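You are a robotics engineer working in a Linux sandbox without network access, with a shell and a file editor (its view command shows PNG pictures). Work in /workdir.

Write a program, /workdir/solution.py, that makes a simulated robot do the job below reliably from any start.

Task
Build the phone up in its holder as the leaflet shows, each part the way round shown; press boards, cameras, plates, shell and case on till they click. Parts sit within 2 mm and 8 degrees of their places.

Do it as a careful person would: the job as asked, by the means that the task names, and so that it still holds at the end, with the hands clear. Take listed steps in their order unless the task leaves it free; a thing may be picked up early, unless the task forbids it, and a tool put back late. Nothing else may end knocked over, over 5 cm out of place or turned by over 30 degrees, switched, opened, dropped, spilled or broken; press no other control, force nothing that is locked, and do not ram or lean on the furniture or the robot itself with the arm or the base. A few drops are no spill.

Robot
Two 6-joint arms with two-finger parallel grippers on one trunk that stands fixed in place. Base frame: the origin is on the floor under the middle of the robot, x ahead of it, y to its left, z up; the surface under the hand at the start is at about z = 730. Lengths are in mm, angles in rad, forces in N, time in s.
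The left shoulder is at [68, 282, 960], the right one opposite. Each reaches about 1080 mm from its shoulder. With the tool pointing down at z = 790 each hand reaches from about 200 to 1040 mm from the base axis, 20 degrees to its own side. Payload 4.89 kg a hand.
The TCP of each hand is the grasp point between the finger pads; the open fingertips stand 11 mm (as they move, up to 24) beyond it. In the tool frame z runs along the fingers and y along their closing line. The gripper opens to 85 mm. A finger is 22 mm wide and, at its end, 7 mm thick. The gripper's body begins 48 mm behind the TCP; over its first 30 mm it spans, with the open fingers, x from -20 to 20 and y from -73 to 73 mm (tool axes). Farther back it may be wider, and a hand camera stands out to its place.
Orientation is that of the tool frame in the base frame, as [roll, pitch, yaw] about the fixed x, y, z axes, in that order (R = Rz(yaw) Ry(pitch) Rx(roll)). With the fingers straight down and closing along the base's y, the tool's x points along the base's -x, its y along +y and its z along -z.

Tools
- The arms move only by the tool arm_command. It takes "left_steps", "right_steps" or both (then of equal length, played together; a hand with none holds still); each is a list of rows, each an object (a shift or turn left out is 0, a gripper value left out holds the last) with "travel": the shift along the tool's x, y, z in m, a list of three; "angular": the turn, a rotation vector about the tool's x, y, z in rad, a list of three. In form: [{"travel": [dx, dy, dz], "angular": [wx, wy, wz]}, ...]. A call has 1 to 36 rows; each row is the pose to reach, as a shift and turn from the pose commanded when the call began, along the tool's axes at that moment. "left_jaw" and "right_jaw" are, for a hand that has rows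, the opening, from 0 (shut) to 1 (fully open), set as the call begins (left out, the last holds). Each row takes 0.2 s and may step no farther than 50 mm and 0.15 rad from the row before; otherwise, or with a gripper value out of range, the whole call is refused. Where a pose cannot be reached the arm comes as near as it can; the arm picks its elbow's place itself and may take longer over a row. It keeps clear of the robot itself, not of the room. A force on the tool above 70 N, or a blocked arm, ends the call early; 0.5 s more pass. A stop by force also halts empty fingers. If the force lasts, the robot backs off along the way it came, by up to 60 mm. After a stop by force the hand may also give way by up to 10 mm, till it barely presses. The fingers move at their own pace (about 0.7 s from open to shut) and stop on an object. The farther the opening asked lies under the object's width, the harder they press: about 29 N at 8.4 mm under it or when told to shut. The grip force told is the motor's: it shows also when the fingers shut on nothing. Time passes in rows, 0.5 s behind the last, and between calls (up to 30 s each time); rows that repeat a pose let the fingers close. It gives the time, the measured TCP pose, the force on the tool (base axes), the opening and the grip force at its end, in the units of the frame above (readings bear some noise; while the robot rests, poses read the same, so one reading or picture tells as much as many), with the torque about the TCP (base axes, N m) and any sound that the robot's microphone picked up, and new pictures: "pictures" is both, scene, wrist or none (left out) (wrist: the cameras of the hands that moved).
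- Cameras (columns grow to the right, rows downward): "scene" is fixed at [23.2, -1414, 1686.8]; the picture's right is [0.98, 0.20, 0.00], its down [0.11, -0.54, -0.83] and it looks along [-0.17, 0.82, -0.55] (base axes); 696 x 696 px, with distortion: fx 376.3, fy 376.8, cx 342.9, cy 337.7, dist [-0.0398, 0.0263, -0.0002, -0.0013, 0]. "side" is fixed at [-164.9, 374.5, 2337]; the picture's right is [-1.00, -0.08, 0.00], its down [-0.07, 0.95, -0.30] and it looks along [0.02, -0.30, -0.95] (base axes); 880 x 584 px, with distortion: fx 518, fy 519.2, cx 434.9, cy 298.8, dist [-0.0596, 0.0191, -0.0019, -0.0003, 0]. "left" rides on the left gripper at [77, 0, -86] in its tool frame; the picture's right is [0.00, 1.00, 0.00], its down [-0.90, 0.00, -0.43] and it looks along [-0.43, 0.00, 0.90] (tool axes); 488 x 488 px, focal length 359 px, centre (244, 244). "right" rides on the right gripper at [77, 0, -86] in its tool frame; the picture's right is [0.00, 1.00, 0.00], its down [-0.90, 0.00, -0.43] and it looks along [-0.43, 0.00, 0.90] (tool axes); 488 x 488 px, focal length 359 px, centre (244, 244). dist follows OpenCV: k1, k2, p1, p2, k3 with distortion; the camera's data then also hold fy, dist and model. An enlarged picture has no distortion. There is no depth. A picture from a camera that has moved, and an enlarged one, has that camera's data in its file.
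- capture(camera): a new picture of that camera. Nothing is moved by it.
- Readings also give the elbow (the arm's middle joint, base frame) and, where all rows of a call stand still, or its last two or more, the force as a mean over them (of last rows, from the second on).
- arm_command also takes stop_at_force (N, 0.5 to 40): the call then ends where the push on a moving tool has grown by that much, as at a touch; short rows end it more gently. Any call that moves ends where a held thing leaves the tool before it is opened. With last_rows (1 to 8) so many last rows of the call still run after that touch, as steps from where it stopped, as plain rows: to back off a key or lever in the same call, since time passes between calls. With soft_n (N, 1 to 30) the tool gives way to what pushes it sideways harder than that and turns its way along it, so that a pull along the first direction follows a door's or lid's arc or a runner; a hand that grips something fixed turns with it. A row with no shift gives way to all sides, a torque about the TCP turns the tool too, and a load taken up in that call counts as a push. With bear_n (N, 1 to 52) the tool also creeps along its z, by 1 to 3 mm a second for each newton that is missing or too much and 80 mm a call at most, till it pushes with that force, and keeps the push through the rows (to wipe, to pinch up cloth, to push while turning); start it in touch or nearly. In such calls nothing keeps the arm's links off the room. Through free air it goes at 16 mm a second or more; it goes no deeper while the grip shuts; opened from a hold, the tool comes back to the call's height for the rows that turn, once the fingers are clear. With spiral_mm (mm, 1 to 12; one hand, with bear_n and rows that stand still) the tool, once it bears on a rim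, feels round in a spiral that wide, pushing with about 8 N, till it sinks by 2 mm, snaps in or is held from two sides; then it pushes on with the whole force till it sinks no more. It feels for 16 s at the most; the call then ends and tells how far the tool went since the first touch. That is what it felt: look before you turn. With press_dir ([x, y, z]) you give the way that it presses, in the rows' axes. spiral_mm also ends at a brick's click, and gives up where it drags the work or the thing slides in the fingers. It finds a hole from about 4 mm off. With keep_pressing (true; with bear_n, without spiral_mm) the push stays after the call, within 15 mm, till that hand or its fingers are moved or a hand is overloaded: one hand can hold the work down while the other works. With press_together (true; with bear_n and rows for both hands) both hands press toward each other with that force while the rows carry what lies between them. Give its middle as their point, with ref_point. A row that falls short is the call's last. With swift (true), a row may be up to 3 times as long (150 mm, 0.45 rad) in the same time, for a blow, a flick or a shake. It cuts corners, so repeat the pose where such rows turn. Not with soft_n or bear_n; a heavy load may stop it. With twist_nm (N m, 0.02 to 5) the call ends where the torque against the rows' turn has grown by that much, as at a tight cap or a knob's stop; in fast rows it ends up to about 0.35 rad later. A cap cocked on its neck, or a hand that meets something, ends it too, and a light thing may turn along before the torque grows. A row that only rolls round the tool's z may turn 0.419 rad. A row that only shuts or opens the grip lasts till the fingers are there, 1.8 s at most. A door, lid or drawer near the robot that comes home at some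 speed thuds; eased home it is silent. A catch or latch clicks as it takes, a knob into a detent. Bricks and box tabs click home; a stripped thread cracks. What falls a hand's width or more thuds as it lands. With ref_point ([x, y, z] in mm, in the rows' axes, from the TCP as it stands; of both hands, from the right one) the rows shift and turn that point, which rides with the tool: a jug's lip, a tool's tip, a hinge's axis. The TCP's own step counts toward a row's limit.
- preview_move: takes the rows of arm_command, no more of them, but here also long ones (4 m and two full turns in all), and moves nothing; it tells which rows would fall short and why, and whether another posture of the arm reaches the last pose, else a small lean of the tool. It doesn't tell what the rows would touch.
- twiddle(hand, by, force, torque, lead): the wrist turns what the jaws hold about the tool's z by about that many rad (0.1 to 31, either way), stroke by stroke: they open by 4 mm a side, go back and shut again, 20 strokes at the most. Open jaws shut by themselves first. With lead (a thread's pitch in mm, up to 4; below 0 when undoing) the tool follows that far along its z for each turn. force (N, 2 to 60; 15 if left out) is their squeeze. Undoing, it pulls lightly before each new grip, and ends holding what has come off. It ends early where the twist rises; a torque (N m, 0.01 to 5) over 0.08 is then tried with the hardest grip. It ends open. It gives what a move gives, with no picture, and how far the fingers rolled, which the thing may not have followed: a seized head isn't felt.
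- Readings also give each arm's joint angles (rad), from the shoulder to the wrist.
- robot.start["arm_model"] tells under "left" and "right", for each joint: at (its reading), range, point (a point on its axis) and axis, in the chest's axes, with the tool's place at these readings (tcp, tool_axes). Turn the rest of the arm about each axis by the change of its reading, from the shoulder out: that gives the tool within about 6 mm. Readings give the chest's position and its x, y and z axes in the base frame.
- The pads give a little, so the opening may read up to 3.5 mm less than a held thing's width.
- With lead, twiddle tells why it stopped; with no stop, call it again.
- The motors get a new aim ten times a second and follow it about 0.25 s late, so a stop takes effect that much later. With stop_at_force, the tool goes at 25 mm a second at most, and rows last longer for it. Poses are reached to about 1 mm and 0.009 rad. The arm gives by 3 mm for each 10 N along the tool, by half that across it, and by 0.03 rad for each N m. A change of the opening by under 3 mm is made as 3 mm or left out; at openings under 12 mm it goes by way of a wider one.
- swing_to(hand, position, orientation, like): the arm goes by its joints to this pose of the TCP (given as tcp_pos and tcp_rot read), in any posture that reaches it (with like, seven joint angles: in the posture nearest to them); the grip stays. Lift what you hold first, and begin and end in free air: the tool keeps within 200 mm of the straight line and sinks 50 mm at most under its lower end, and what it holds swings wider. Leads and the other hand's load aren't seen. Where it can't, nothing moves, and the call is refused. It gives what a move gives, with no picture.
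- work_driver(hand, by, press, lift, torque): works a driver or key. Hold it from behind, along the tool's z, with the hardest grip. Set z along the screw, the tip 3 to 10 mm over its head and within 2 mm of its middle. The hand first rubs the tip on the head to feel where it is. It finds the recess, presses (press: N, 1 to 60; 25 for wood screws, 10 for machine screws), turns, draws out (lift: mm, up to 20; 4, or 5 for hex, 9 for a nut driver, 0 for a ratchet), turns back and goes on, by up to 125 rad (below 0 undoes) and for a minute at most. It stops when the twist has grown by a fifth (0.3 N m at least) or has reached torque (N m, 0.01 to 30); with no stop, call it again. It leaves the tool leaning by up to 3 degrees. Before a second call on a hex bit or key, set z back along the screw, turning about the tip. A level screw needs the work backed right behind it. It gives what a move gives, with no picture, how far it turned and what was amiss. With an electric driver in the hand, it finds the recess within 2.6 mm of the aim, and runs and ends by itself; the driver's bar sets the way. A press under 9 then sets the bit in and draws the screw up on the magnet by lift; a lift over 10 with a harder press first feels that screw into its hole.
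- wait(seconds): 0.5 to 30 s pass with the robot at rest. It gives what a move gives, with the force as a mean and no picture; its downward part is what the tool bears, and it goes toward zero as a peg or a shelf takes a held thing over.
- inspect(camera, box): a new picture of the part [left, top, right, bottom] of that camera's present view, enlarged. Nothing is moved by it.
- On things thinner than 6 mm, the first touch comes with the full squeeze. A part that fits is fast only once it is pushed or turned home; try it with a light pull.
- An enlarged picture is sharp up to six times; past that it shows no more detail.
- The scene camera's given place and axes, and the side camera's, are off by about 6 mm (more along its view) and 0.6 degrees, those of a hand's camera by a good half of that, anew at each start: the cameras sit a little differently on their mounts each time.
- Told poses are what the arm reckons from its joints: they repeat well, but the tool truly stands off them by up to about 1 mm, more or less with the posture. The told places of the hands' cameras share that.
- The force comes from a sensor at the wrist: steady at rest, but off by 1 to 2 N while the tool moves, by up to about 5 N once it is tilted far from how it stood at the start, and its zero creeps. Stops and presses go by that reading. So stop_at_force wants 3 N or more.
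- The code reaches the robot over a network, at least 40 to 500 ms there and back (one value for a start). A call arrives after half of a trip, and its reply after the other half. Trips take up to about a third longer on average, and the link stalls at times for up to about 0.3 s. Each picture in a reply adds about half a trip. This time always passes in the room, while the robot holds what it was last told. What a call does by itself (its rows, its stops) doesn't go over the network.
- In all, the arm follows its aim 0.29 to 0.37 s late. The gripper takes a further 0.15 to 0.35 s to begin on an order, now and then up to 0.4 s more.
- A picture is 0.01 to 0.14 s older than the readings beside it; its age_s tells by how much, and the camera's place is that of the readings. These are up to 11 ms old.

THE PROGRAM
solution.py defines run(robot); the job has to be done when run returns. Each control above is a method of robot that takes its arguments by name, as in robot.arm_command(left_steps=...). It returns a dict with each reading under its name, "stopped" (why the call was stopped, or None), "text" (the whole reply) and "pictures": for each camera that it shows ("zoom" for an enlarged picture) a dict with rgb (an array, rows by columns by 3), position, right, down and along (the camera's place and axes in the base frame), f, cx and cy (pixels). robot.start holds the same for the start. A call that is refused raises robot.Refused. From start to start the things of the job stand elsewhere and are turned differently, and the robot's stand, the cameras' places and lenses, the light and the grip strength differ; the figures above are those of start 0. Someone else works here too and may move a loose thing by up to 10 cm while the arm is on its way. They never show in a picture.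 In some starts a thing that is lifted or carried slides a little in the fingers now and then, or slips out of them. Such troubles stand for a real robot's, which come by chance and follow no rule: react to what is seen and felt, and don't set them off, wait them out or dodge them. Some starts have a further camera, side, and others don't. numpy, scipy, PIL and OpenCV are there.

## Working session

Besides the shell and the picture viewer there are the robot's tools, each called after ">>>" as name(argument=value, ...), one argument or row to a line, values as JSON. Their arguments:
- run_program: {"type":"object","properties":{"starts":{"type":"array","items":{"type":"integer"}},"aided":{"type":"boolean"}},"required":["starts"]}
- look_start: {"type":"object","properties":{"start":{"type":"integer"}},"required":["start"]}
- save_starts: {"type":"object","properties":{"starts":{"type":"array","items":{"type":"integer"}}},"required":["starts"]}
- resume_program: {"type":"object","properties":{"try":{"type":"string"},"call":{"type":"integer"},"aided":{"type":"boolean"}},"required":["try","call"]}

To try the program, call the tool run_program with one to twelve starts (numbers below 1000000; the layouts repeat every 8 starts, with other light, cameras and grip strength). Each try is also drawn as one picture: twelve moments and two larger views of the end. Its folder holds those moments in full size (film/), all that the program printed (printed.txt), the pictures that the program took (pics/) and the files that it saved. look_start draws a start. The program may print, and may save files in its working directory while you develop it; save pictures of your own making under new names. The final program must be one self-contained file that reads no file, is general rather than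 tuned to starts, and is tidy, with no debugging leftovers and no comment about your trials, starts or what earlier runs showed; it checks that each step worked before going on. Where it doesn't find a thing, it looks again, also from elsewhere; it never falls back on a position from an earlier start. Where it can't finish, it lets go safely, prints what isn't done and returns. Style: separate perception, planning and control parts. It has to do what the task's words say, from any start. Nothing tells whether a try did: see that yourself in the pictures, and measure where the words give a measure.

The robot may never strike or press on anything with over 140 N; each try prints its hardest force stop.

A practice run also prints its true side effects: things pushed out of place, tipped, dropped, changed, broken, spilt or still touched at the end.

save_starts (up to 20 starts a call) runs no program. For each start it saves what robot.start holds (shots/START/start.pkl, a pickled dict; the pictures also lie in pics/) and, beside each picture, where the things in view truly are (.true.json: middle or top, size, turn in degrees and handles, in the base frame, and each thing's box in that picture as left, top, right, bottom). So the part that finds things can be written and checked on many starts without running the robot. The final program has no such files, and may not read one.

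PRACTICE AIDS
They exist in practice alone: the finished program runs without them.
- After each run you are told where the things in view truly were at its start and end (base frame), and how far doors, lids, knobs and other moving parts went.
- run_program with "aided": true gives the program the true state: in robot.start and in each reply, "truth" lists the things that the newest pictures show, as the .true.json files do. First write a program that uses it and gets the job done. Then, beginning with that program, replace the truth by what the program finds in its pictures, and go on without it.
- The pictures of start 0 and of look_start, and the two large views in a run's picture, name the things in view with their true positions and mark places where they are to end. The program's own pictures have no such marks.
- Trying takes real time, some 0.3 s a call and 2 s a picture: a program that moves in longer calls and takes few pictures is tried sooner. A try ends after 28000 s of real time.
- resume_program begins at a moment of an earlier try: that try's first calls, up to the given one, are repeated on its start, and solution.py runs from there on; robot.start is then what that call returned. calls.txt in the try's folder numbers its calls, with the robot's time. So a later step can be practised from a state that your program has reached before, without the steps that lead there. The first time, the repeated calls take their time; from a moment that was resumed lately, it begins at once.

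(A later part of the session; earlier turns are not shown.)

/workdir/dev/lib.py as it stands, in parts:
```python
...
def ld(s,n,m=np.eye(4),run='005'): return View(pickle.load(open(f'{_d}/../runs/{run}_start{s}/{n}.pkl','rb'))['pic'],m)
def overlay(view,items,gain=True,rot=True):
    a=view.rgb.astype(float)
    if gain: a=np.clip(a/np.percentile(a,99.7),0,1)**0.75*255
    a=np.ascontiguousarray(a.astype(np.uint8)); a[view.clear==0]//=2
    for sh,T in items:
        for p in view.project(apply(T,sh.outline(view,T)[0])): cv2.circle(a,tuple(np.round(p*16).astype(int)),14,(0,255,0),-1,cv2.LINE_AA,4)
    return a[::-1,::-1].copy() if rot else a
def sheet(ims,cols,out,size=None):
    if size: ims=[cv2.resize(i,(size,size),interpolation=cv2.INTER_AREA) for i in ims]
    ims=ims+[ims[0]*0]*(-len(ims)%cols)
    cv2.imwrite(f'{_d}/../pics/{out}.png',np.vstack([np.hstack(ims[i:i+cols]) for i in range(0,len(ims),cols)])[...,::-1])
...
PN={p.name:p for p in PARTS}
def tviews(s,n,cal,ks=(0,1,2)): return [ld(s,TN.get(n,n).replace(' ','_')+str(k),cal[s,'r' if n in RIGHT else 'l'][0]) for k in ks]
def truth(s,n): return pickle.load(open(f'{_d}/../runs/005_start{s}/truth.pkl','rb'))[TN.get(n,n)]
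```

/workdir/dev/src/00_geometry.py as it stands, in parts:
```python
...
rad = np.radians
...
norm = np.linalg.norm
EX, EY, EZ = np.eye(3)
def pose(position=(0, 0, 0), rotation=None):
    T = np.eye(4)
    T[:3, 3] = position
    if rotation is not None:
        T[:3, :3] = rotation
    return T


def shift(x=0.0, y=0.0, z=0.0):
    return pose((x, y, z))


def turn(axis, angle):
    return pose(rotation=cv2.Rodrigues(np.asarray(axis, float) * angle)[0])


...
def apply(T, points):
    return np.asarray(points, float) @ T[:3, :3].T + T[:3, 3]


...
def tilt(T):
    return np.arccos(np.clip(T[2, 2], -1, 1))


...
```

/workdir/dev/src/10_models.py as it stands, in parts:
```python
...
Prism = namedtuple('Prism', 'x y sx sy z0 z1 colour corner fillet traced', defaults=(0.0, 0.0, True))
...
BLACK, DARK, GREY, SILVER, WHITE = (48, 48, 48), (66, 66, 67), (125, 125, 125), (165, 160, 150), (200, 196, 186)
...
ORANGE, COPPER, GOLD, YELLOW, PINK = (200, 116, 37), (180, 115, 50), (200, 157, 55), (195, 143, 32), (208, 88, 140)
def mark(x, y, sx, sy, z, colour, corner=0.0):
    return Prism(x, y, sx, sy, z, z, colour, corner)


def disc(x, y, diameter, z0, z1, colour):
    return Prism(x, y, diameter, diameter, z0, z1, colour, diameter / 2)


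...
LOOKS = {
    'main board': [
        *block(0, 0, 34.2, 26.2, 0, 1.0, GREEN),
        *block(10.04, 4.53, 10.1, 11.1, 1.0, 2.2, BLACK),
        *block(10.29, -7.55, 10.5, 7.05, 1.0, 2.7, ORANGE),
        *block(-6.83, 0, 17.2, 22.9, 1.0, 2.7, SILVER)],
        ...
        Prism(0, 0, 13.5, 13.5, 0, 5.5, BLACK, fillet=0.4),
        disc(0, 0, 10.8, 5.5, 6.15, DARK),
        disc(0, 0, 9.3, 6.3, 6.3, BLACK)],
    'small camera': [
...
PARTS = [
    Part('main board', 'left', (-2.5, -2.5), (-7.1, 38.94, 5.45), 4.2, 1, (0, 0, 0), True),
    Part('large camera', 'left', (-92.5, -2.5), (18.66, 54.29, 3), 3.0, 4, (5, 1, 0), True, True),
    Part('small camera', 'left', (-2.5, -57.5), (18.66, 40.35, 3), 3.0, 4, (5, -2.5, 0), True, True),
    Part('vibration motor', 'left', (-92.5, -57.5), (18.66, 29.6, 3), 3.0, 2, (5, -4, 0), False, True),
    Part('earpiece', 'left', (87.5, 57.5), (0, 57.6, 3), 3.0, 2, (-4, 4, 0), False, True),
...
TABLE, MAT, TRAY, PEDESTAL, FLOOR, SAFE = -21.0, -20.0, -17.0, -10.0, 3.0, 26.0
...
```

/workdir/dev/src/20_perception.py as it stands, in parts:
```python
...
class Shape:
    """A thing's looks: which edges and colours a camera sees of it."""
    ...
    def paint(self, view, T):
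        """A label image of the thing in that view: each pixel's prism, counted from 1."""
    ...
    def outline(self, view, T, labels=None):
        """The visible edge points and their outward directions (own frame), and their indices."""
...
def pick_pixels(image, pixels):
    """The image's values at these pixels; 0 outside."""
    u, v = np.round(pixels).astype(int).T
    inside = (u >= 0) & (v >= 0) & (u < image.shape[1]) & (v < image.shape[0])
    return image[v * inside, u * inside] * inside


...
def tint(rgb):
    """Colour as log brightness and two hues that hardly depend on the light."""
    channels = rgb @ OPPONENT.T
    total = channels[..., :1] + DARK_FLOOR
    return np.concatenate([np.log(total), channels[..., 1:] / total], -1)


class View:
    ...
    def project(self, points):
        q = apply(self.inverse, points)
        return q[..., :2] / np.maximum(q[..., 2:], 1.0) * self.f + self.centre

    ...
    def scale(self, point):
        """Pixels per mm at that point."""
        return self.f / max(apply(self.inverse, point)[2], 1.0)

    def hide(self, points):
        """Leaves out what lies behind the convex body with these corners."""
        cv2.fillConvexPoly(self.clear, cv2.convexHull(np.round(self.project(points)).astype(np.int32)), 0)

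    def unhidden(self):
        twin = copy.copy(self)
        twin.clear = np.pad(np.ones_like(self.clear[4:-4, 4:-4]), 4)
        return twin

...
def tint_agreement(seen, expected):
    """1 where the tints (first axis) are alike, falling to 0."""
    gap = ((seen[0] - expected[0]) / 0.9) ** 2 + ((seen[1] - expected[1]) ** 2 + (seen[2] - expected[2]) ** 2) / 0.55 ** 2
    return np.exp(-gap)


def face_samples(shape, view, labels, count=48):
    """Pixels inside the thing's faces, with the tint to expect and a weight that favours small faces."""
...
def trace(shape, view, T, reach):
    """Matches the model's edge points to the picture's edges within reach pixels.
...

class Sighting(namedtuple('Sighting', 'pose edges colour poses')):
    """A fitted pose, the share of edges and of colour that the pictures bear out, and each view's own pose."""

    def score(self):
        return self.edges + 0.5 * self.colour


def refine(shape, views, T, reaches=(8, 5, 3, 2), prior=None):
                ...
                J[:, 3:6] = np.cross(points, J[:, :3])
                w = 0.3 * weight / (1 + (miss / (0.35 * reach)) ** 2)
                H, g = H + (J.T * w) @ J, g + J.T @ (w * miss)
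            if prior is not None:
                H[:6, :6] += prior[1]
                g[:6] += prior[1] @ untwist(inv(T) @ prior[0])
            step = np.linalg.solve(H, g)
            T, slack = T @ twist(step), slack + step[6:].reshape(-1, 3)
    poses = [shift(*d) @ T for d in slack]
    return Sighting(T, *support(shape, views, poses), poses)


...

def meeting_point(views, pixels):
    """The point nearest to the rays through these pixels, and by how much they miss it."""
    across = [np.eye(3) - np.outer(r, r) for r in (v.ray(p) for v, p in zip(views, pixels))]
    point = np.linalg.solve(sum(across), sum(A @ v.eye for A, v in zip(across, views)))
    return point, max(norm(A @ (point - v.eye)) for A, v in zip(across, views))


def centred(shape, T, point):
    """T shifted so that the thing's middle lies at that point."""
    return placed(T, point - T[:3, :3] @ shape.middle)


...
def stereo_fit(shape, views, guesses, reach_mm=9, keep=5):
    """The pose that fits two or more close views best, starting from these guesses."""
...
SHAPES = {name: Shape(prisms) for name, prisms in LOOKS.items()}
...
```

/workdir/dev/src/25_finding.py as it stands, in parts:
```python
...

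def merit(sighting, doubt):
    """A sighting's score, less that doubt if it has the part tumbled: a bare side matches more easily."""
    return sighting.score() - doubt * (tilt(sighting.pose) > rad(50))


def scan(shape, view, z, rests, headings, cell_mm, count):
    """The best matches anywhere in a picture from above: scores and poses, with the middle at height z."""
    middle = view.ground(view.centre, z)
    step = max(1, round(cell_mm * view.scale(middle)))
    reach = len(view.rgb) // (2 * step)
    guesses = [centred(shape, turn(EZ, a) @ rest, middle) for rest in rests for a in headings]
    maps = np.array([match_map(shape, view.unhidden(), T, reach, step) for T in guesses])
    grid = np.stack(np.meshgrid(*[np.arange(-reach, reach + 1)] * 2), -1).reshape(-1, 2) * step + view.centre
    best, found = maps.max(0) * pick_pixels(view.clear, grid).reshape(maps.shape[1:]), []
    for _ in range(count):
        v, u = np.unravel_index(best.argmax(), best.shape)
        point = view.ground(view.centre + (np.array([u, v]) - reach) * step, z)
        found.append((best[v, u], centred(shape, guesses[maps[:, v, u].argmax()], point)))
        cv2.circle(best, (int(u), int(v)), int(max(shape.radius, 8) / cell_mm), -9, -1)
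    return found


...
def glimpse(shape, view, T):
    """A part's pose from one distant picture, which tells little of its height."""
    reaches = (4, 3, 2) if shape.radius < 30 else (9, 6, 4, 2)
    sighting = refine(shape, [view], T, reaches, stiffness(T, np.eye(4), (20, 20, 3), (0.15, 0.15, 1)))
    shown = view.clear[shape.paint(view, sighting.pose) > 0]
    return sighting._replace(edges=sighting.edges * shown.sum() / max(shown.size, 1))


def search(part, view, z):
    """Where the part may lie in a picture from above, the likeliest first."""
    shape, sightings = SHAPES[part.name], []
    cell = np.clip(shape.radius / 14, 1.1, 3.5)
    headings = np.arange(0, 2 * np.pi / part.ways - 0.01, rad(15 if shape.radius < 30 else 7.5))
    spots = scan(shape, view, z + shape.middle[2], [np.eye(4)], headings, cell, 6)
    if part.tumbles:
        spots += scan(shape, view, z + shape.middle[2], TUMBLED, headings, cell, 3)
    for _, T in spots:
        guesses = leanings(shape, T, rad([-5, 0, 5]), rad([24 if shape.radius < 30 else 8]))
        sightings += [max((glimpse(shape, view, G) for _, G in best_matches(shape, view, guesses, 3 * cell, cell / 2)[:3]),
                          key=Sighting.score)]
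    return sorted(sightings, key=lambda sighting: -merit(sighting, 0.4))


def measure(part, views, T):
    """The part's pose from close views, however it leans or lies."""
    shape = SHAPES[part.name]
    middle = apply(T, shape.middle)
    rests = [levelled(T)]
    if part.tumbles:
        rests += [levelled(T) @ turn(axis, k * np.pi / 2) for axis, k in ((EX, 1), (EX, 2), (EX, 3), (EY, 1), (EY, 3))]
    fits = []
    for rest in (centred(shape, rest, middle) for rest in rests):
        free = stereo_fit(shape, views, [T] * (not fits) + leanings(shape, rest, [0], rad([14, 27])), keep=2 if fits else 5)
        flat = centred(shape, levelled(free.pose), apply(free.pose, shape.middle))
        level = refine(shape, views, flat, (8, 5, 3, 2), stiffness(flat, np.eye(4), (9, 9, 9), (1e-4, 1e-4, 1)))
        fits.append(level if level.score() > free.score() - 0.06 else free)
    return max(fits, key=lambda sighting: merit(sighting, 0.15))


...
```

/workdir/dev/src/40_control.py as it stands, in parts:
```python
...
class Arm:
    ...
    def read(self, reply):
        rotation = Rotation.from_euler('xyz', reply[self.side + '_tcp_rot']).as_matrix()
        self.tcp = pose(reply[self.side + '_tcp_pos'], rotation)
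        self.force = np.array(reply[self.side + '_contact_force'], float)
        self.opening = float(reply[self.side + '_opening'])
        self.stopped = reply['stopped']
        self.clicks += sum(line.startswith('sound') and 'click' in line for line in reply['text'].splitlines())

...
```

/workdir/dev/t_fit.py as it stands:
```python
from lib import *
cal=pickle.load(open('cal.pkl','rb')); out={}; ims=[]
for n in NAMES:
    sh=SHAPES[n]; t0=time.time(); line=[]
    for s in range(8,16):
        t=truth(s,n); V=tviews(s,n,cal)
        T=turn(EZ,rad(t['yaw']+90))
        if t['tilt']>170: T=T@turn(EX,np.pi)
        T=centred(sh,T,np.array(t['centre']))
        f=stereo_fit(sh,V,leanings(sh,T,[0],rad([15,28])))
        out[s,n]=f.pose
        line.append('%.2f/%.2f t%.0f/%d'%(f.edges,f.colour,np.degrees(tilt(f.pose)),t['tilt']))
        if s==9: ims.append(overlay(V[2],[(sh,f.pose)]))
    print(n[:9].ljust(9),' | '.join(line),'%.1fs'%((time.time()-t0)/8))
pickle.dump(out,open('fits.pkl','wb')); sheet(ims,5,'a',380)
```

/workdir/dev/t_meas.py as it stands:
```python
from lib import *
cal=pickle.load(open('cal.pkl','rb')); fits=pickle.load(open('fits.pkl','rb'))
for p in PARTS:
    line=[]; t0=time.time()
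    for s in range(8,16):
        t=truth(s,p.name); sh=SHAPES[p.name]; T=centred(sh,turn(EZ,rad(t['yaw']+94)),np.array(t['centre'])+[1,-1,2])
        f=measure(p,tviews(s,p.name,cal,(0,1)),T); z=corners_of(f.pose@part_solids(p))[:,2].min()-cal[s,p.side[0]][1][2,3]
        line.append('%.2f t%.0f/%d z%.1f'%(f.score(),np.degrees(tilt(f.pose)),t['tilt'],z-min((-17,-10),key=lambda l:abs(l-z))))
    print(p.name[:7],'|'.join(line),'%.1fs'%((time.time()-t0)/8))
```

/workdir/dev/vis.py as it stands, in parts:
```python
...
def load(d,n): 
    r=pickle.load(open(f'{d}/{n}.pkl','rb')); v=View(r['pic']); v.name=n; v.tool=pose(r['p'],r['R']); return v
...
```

View /workdir/start0/pics/000_side.png

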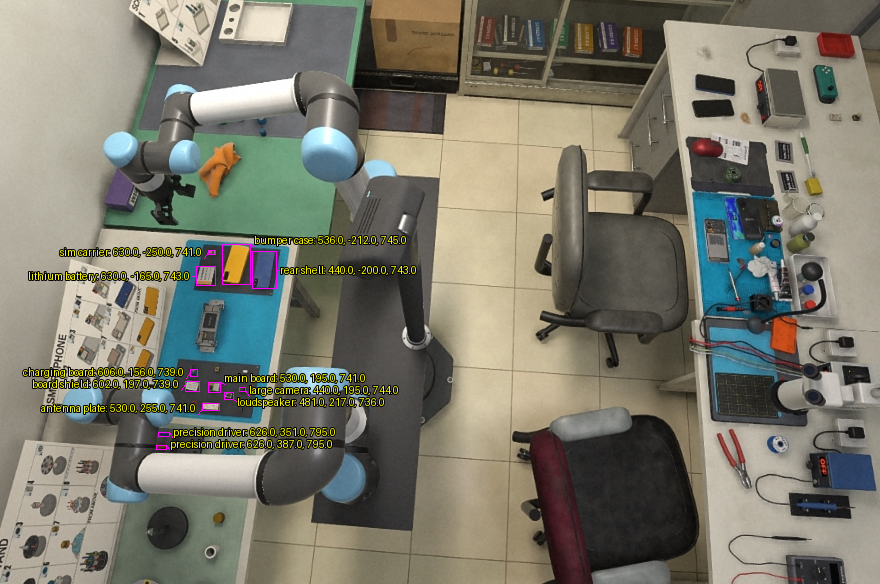

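```bash
cd /workdir/dev; cat > t_v.py <<'E'
from lib import *
cal=pickle.load(open('cal.pkl','rb')); fits=pickle.load(open('fits.pkl','rb'))
ims=[]
n='large camera'; sh=SHAPES[n]
for s in (8,11):
    V=tviews(s,n,cal); T=fits[s,n]; t=truth(s,n)
    T=centred(sh,turn(EZ,rad(t['yaw']+90)),np.array(t['centre'])); f=stereo_fit(sh,V,[T]); print(f.edges,f.colour,np.degrees(tilt(f.pose)))
    for v in V[:2]:
        a=overlay(v,[]); b=overlay(v,[(sh,f.pose)])
        c=(np.array(v.rgb.shape[:2])[::-1]-v.project(apply(f.pose,sh.middle))).astype(int); r=int(13*v.scale(T[:3,3]))
        for im in (a,b): ims.append(cv2.resize(im[c[1]-r:c[1]+r,c[0]-r:c[0]+r],(380,380),interpolation=cv2.INTER_CUBIC))
sheet(ims,4,'a')
E
python t_v.py
```

```text
0.6678556776419571 0.8434939 2.9202629559530937
0.6522402088307672 0.7805101 2.462117095957824
```

View /workdir/pics/a.png

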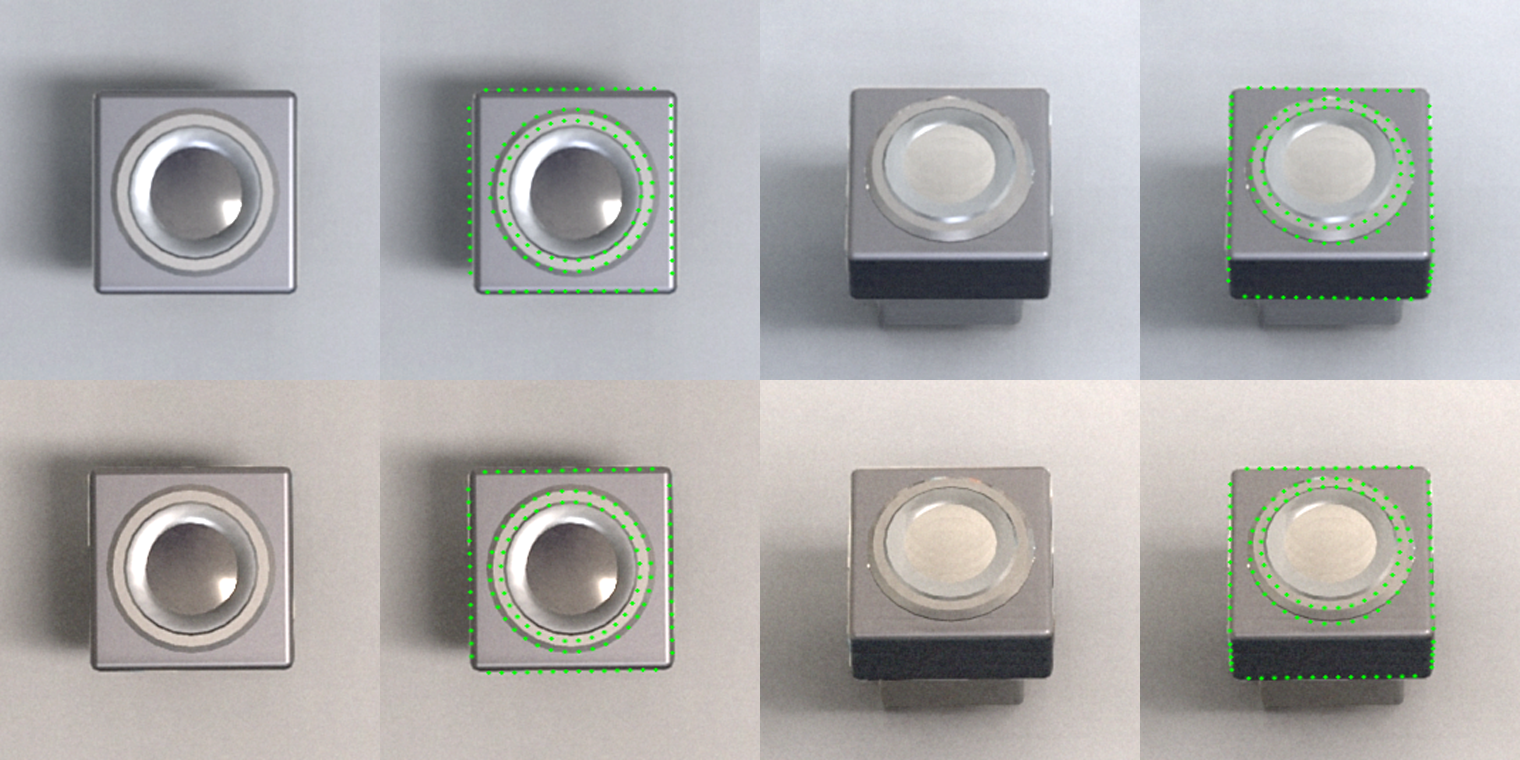

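```bash
cd /workdir/dev; python - <<'E'
import re
def sub(f,a,b,n=1):
    s=open(f).read(); assert s.count(a)>=1,(f,a); open(f,'w').write(s.replace(a,b) if n==0 else s.replace(a,b,n))
sub('src/10_models.py',"""        disc(0, 0, 10.8, 5.5, 6.15, DARK),
        disc(0, 0, 9.3, 6.3, 6.3, BLACK)],""","""        disc(0, 0, 10.8, 5.5, 6.2, DARK),
        disc(0, 0, 8.75, 6.35, 6.35, (60, 60, 62)),
        disc(0, 0, 6.05, 6.9, 6.9, BLACK)],""")
f='src/20_perception.py'
sub(f,'''class Sighting(namedtuple('Sighting', 'pose edges colour poses')):
    """A fitted pose, the share of edges and of colour that the pictures bear out, and each view's own pose."""

    def score(self):
        return self.edges + 0.5 * self.colour
''','''class Sighting(namedtuple('Sighting', 'pose edges markings colour')):
    """A fitted pose, and how far the pictures bear out all its edges, those on its top, and its colours."""

    def score(self):
        return self.edges + 0.5 * self.colour

    def merit(self):
        """The score for choosing between lies: a bare side matches more easily than the marked top."""
        return self.score() + min(self.markings, 0.6) * (tilt(self.pose) < rad(50))
''')
s=open(f).read()
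a=s.index("    poses = [shift(*d) @ T for d in slack]"); b=s.index("def meeting_point")
s=s[:a]+'''    return Sighting(T, *support(shape, views, [shift(*d) @ T for d in slack]))


def support(shape, views, poses):
    """From 0 to 1: the share of all edges and of the markings' edges that show, and how alike the colours are."""
    edges, marked, tints = [], [], []
    for view, T in zip(views, poses):
        labels = shape.paint(view, T)
        points, found, _, weight = trace(shape, view, T, 2)
        edges.append(weight * np.exp(-(norm(found - view.project(apply(T, points)), axis=1) / 1.5) ** 2))
        marked.append(shape.owner[shape.outline(view, T, labels)[2]] > 1)
        pixels, expected = face_samples(shape, view, labels, 120)
        u, v = pixels.astype(int).T
        tints.append(tint_agreement(view.tint[v, u].T, expected.T))
    edges, marked, tints = (np.concatenate(values) for values in (edges, marked, tints))
    return edges.sum() / max(len(edges), 12), edges[marked].sum() / max(marked.sum(), 12), tints.sum() / max(len(tints), 1)


'''+s[b:]
open(f,'w').write(s)
f='src/25_finding.py'
s=open(f).read()
a=s.index("def merit"); b=s.index("def scan"); s=s[:a]+s[b:]
s=s.replace("""[:3]),
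                          key=Sighting.score)]
    return sorted(sightings, key=lambda sighting: -merit(sighting, 0.4))""","""[:3]),
                          key=Sighting.merit)]
    return sorted(sightings, key=Sighting.merit, reverse=True)


def sort_out(parts, view, z, known):
    \"\"\"Poses for as many of the parts as a picture from above shows; known holds where they were last seen.\"\"\"
    found = {}

    def claim(part, sighting):
        shape = SHAPES[part.name]
        free = pick_pixels(view.clear, view.project(apply(sighting.pose, [shape.middle])))[0]
        if part not in found and free and sighting.score() > 0.85:
            found[part] = sighting.pose
            view.hide(apply(sighting.pose, shape.corners))

    parts = sorted(parts, key=lambda part: -SHAPES[part.name].radius)
    for part in parts:
        if part in known:
            sighting = glimpse(SHAPES[part.name], view, known[part])
            if sighting.markings > 0.3:
                claim(part, sighting)
    for part in parts:
        if part not in found and not part.tumbles:
            claim(part, search(part, view, z)[0])
    rivals = [(part, sighting) for part in parts if part not in found and part.tumbles for sighting in search(part, view, z)]
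    for rival in sorted(rivals, key=lambda rival: -rival[1].merit()):
        claim(*rival)
    return found""")
s=s.replace("return max(fits, key=lambda sighting: merit(sighting, 0.15))","return max(fits, key=Sighting.merit)")
open(f,'w').write(s)
E
cat > t_search.py <<'E'
from lib import *
cal=pickle.load(open('cal.pkl','rb')); fits=pickle.load(open('fits.pkl','rb'))
for s in range(8,16):
    line=[]; t0=time.time()
    for h,side in (('l','left'),('r','right')):
        m,C=cal[s,h]
        v=ld(s,h+'tray',m); parts=[p for p in PARTS if p.side==side]
        found=sort_out(parts,v,C[2,3]+TRAY+4,{})
        for part in parts:
            sh=SHAPES[part.name]
            if part not in found: line.append(part.name+' MISSING'); continue
            e=norm((apply(found[part],sh.middle)-apply(fits[s,part.name],sh.middle))[:2]); g=glimpse(sh,v.unhidden(),found[part])
            line.append('%s %.1f/%.1f%s%s'%(part.name[:3],g.score(),g.markings,'' if e<3 else ' OFF %.1f'%e,' T' if tilt(g.pose)>1 else ''))
    print(s,' '.join(line),'%.0fs'%(time.time()-t0))
E
python t_v.py; (python t_fit.py >/dev/null; timeout 280 python t_search.py > /tmp/a.txt & timeout 280 python t_meas.py > /tmp/b.txt; wait; cat /tmp/a.txt /tmp/b.txt) 2>&1 | cut -c1-260
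```

```text
0.6920427796017316 0.85749936 1.1796500465039068
0.6812607649712044 0.7866684 0.9236777385665956
8 mai 1.2/0.7 lar 1.1/0.7 sma 1.1/0.8 vib 1.5/1.0 ear 1.2/0.8 cha 1.3/0.9 lou 1.3/0.8 boa 1.5/1.0 ant 1.4/1.0 bat 1.4/1.0 rea 1.1/0.3 SIM 1.4/0.9 bum 1.4/1.0 12s
9 mai 1.3/0.9 lar 1.2/0.8 sma 1.2/0.9 vib 1.4/1.0 ear 1.2/0.8 cha 1.4/0.9 lou 1.4/0.9 boa 1.4/1.0 ant 1.4/1.0 bat 1.4/1.0 rea 1.0/0.2 SIM 1.3/0.9 bum 1.4/1.0 11s
10 mai 1.3/0.8 lar 1.1/0.7 sma 1.1/0.9 vib 1.4/1.0 ear 1.2/0.8 cha 1.4/1.0 lou 1.4/0.9 boa 1.5/1.0 ant 1.4/1.0 bat 1.4/1.0 rea 1.2/1.0 SIM 1.3/0.8 bum 1.3/1.0 12s
11 mai 1.1/0.7 lar 1.1/0.8 sma 1.2/0.9 vib 1.5/1.0 ear 1.2/0.9 cha 1.3/1.0 lou 1.4/0.9 boa 1.4/1.0 ant 1.3/1.0 bat 1.4/1.0 rea 1.2/1.0 SIM 1.3/0.9 bum 1.4/1.0 11s
12 mai 1.2/0.8 lar 1.2/0.7 sma 1.2/0.8 vib 1.4/1.0 ear 1.2/0.8 cha 1.3/1.0 lou 1.4/0.9 boa 1.5/1.0 ant 1.4/1.0 bat 1.4/1.0 rea 1.2/0.9 SIM 1.2/0.8 bum 1.4/0.9 12s
13 mai 1.2/0.8 lar 1.1/0.7 sma 1.1/0.8 vib 1.4/1.0 ear 1.2/0.8 cha 1.3/1.0 lou 1.3/0.9 boa 1.4/1.0 ant 1.4/1.0 bat 1.4/1.0 rea 1.2/0.8 SIM 1.3/0.9 bum 1.3/1.0 13s
14 mai 1.2/0.8 lar 1.1/0.7 sma 1.2/0.9 vib 1.5/1.0 ear 1.1/0.8 OFF 190.4 cha 1.4/1.0 lou 1.3/0.9 boa 1.5/1.0 ant 1.4/1.0 bat 1.5/1.0 rea 1.1/0.4 SIM 1.4/0.9 bum 1.4/1.0 10s
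15 mai 1.2/0.8 lar 1.1/0.7 sma 1.2/0.7 vib 1.5/1.0 ear 1.1/0.7 cha 1.3/1.0 lou 1.3/0.8 boa 1.4/1.0 ant 1.4/1.0 bat 1.4/1.0 rea 1.1/0.7 SIM 1.3/0.9 bum 1.4/1.0 9s
main bo 1.29 t0/0 z0.3|1.19 t24/24 z0.3|1.26 t17/17 z-0.1|1.26 t0/0 z0.5|1.29 t0/0 z0.3|1.22 t21/20 z0.3|1.28 t0/0 z0.3|1.27 t0/0 z0.2 0.6s
large c 1.13 t0/0 z0.9|1.08 t0/0 z0.7|1.14 t0/0 z1.0|1.06 t0/0 z0.8|1.12 t0/0 z1.0|1.12 t0/0 z1.1|1.06 t0/0 z0.9|1.06 t0/0 z0.4 1.3s
small c 1.28 t0/0 z0.2|1.27 t0/0 z0.2|1.30 t0/0 z0.2|1.28 t0/0 z0.1|1.29 t0/0 z-0.0|1.31 t0/0 z0.3|1.30 t0/0 z-0.5|1.28 t0/0 z-0.7 0.9s
vibrati 1.22 t0/0 z0.3|1.27 t14/0 z0.3|1.30 t0/0 z0.4|1.30 t0/0 z-0.4|1.25 t0/0 z0.2|1.24 t0/0 z0.4|1.25 t0/0 z-0.1|1.19 t0/0 z-0.0 0.8s
earpiec 1.36 t0/0 z0.3|1.38 t0/0 z0.1|1.39 t0/0 z-0.0|1.34 t0/0 z0.6|1.36 t0/0 z0.1|1.32 t20/20 z0.3|1.37 t180/180 z0.2|1.34 t0/0 z0.1 1.1s
chargin 1.13 t22/24 z0.5|1.16 t23/24 z0.3|1.19 t0/0 z-0.1|1.12 t0/0 z-0.1|1.17 t0/0 z-0.0|1.18 t0/0 z0.1|1.19 t0/0 z-0.0|1.21 t0/0 z-0.3 0.6s
loudspe 1.40 t0/0 z-0.1|1.38 t0/0 z-0.1|1.37 t0/0 z0.1|1.31 t0/0 z0.4|1.40 t0/0 z-0.1|1.34 t0/0 z0.4|1.36 t0/0 z0.1|1.39 t0/0 z-0.2 0.5s
battery 1.18 t0/0 z1.2|1.17 t4/0 z-0.9|1.26 t2/0 z0.5|1.20 t0/0 z0.8|1.10 t0/0 z1.3|1.17 t0/0 z1.3|1.17 t0/0 z1.2|1.13 t0/0 z1.0 0.6s
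board s 1.35 t19/18 z-0.5|1.36 t15/14 z-1.2|1.38 t0/0 z0.1|1.26 t29/28 z0.4|1.35 t19/18 z-0.0|1.35 t21/20 z-0.0|1.40 t0/0 z0.0|1.36 t0/0 z-0.1 0.6s
antenna 1.37 t0/0 z-0.1|1.38 t0/0 z-0.1|1.37 t0/0 z-0.0|1.33 t10/10 z-0.1|1.33 t19/18 z-0.1|1.37 t0/0 z0.2|1.37 t0/0 z0.1|1.37 t0/0 z0.1 0.5s
rear sh 1.39 t0/0 z-0.3|1.31 t0/0 z0.2|1.36 t0/0 z0.1|1.31 t0/0 z0.1|1.34 t0/0 z0.2|1.37 t0/0 z-0.0|1.36 t0/0 z0.0|1.35 t0/0 z-0.0 0.6s
SIM car 1.24 t0/0 z-0.6|1.22 t34/35 z-0.5|1.15 t29/30 z0.5|1.12 t28/30 z0.5|1.24 t28/29 z-0.5|1.23 t0/0 z-0.5|1.24 t0/0 z-0.2|1.25 t0/0 z-0.2 0.5s
bumper  1.34 t0/0 z-0.2|1.33 t0/0 z0.2|1.27 t0/0 z0.4|1.34 t0/0 z0.1|1.34 t0/0 z0.4|1.33 t0/0 z0.2|1.33 t0/0 z-0.0|1.35 t0/0 z0.1 0.6s
```

```bash
cd /workdir/dev; python - <<'E'
def sub(f,a,b):
    s=open(f).read(); assert s.count(a)==1,(f,a); open(f,'w').write(s.replace(a,b))
f='src/20_perception.py'
sub(f,"return self.score() + min(self.markings, 0.6) * (tilt(self.pose) < rad(50))","return self.colour * (self.edges + min(self.markings, 0.6) * (tilt(self.pose) < rad(50)))")
sub(f,"edges, marked, tints = [], [], []","edges, marked, tints, kinds = [], [], [], []")
sub(f,"""    edges, marked, tints = (np.concatenate(values) for values in (edges, marked, tints))
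    return edges.sum() / max(len(edges), 12), edges[marked].sum() / max(marked.sum(), 12), tints.sum() / max(len(tints), 1)
""","""        kinds.append(expected[:, 0])
    edges, marked, tints, kinds = (np.concatenate(values) for values in (edges, marked, tints, kinds))
    colour = np.prod([tints[kinds == kind].mean() ** (kinds == kind).mean() for kind in np.unique(kinds)]) if len(kinds) else 0.0
    return edges.sum() / max(len(edges), 12), edges[marked].sum() / max(marked.sum(), 12), colour
""")
E
cat > t_v.py <<'E'
from lib import *
cal=pickle.load(open('cal.pkl','rb')); fits=pickle.load(open('fits.pkl','rb'))
ims=[]
n='battery'; sh=SHAPES[n]
for s in (8,):
    V=tviews(s,n,cal); T=fits[s,n]; t=truth(s,n)
    T=centred(sh,turn(EZ,rad(t['yaw']+90)),np.array(t['centre'])); f=stereo_fit(sh,V,[T]); print(f.edges,f.colour,np.degrees(tilt(f.pose)))
    for v in V[:2]:
        b=overlay(v,[(sh,f.pose)]); ims.append(cv2.resize(b,(800,800),interpolation=cv2.INTER_CUBIC))
sheet(ims,2,'a')
E
python t_v.py; timeout 280 python t_search.py
```

```text
0.7879910694335082 0.8640120453753982 1.4595169760559732
8 mai 1.2/0.7 lar 1.1/0.7 sma 1.1/0.8 vib 1.5/1.0 ear 1.1/0.7 cha 1.3/0.9 lou 1.3/0.8 boa 1.5/1.0 ant 1.3/1.0 bat 1.4/1.0 rea 1.1/0.3 SIM 1.4/0.9 bum 1.4/1.0 9s
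9 mai 1.3/0.9 lar 1.2/0.8 sma 1.2/0.9 vib 1.4/1.0 ear 1.2/0.8 cha 1.4/0.9 lou 1.4/0.9 boa 1.4/1.0 ant 1.4/1.0 bat 1.4/1.0 rea 1.0/0.2 SIM 1.3/0.9 bum 1.4/1.0 9s
10 mai 1.3/0.8 lar 1.1/0.7 sma 1.1/0.9 vib 1.4/1.0 ear 1.2/0.8 cha 1.4/1.0 lou 1.4/0.9 boa 1.5/1.0 ant 1.3/1.0 bat 1.4/1.0 rea 1.2/1.0 SIM 1.3/0.8 bum 1.3/1.0 9s
11 mai 1.1/0.7 lar 1.1/0.8 sma 1.2/0.8 vib 1.5/1.0 ear 1.1/0.8 cha 1.3/1.0 lou 1.4/0.9 boa 1.3/1.0 ant 1.3/1.0 bat 1.4/1.0 rea 1.2/1.0 SIM 1.3/0.9 bum 1.4/1.0 9s
12 mai 1.2/0.8 lar 1.2/0.7 sma 1.2/0.8 vib 1.4/1.0 ear 1.1/0.7 cha 1.3/1.0 lou 1.4/0.9 boa 1.5/1.0 ant 1.3/1.0 bat 1.4/1.0 rea 1.2/0.9 SIM 1.2/0.8 bum 1.4/1.0 8s
13 mai 1.2/0.8 lar 1.1/0.7 sma 1.1/0.7 vib 1.4/1.0 ear 1.2/0.8 cha 1.3/0.9 lou 1.3/0.9 boa 1.4/1.0 ant 1.3/1.0 bat 1.4/1.0 rea 1.2/0.8 SIM 1.3/0.9 bum 1.3/1.0 8s
14 mai 1.2/0.8 lar 1.1/0.7 sma 1.2/0.9 vib 1.5/1.0 ear 1.4/0.0 T cha 1.4/1.0 lou 1.3/0.9 boa 1.5/1.0 ant 1.3/1.0 bat 1.4/1.0 rea 1.1/0.4 SIM 1.4/0.9 bum 1.4/1.0 9s
15 mai 1.2/0.8 lar 1.1/0.7 sma 1.2/0.7 vib 1.5/1.0 ear 1.1/0.7 cha 1.3/1.0 lou 1.3/0.8 boa 1.4/1.0 ant 1.3/1.0 bat 1.4/1.0 rea 1.1/0.7 SIM 1.3/0.9 bum 1.4/1.0 9s
```

View /workdir/pics/a.png

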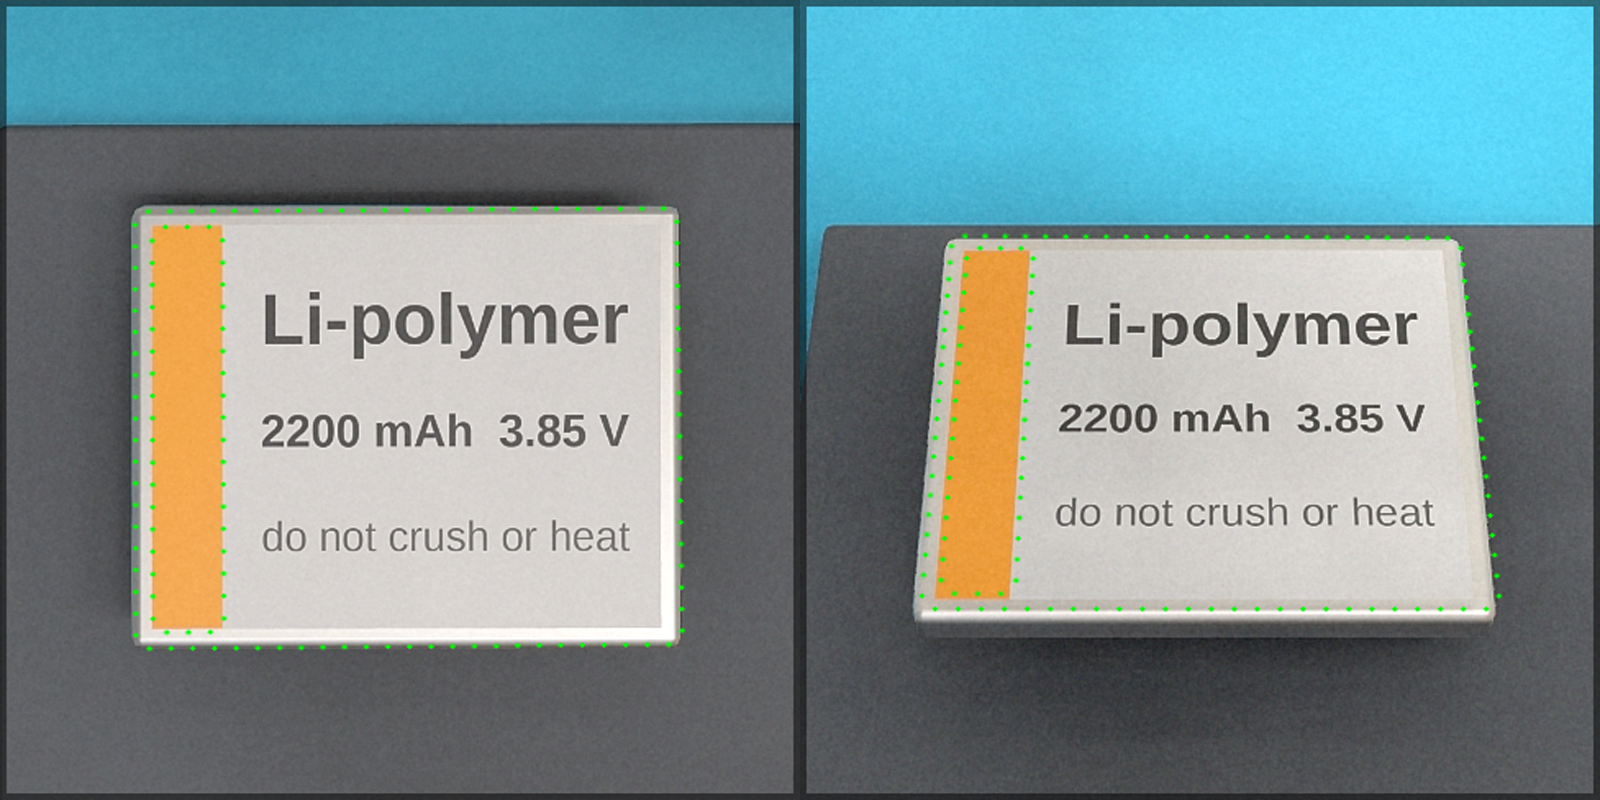

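```bash
cd /workdir/dev; cat > t_v.py <<'E'
from lib import *
cal=pickle.load(open('cal.pkl','rb')); fits=pickle.load(open('fits.pkl','rb'))
def test(n,prisms,label):
    p=PN[n]; SHAPES[n]=sh=Shape(prisms); out=[]
    for s in range(8,16):
        t=truth(s,n); T=centred(sh,turn(EZ,rad(t['yaw']+92)),np.array(t['centre'])+[.5,-.5,1]); C=cal[s,p.side[0]][1]
        f=stereo_fit(sh,tviews(s,n,cal,(0,1)),[T]); m=apply(f.pose,[0,0,0])
        out.append([f.edges,np.degrees(tilt(f.pose)),m[2]-C[2,3]+10,*(m[:2]-C[:2,3]-(np.array(t['centre'][:2])-(580,0)))])
    out=np.array(out); print(label,out.mean(0),out.std(0))
n='battery'
test(n,LOOKS[n],'old')
for fl in (1.0,1.5):
  for d in (0,0.4):
    test(n,[Prism(0,0,50.2+d,62.3+d,0,6,SILVER,fillet=fl),mark(0,24.96,46,8,6,ORANGE)],f'fillet {fl} {d}')
test(n,[Prism(0,0,50.4,62.4,0,6,GREY,traced=False),mark(0,0,49.6,61.8,5,SILVER,1),mark(0,24.96,46,8,6,ORANGE)],'mark5')
test(n,[Prism(0,0,50.4,62.4,0,6,GREY,traced=False),mark(0,0,49.0,61.2,5.4,SILVER,1),mark(0,24.96,46,8,6,ORANGE)],'mark5.4')
n='large camera'
for h in (5.5,6,6.4):
  for z1,z2 in ((6.35,6.9),(6.9,7.3),(7,7)):
    test(n,[Prism(0,0,13.5,13.5,0,h,BLACK,fillet=.4),disc(0,0,10.8,h,max(6.2,h+.5),DARK),disc(0,0,8.75,z1,z1,(60,60,62)),disc(0,0,6.05,z2,z2,BLACK)],f'{h} {z1} {z2}')
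test(n,[Prism(0,0,13.5,13.5,0,5.5,BLACK,fillet=.4),disc(0,0,11.2,5.6,5.6,DARK),disc(0,0,8.75,6.35,6.35,(60,60,62)),disc(0,0,6.05,6.9,6.9,BLACK)],'flat')
test('small camera',LOOKS['small camera'],'small')
E
python t_v.py
```

```text
old [ 0.73  1.7   0.98  0.11 -0.02] [0.09 0.71 0.22 0.12 0.09]
fillet 1.0 0 [0.71 2.94 0.61 0.54 0.04] [0.09 1.46 0.31 0.29 0.09]
fillet 1.0 0.4 [ 0.86  0.62 -0.63  0.38  0.2 ] [0.07 0.56 0.51 0.36 0.1 ]
fillet 1.5 0 [ 0.76  2.67  1.03  0.56 -0.  ] [0.04 1.46 0.23 0.19 0.1 ]
fillet 1.5 0.4 [0.78 2.54 0.13 0.73 0.12] [0.08 1.37 0.38 0.3  0.08]
mark5 [ 0.73  1.39  1.55  0.02 -0.17] [0.06 1.05 0.2  0.2  0.1 ]
mark5.4 [ 0.77  0.83  0.95 -0.18 -0.1 ] [0.02 0.8  0.53 0.23 0.12]
5.5 6.35 6.9 [ 0.66  1.92  0.61 -0.08  0.12] [0.03 0.51 0.28 0.14 0.14]
5.5 6.9 7.3 [0.67 2.72 0.53 0.02 0.13] [0.03 0.45 0.29 0.11 0.17]
5.5 7 7 [0.69 2.76 0.46 0.05 0.14] [0.03 0.34 0.35 0.14 0.15]
6 6.35 6.9 [ 0.69  1.62  0.01 -0.09  0.12] [0.02 0.86 0.24 0.05 0.13]
6 6.9 7.3 [ 0.69  1.98 -0.22  0.06  0.14] [0.02 0.57 0.32 0.15 0.15]
6 7 7 [ 0.7   1.82 -0.16  0.02  0.13] [0.02 0.6  0.27 0.09 0.13]
6.4 6.35 6.9 [ 0.63  3.59 -0.61 -0.12  0.21] [0.03 0.56 0.3  0.07 0.15]
6.4 6.9 7.3 [ 0.66  1.87 -0.92  0.14  0.16] [0.02 0.73 0.35 0.13 0.14]
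6.4 7 7 [ 0.66  2.63 -0.72  0.05  0.21] [0.02 0.71 0.26 0.07 0.14]
flat [ 0.72  1.26  1.07 -0.22  0.01] [0.03 0.65 0.23 0.08 0.14]
small [ 0.9   0.69  0.03 -0.06 -0.06] [0.01 0.25 0.36 0.15 0.3 ]
```

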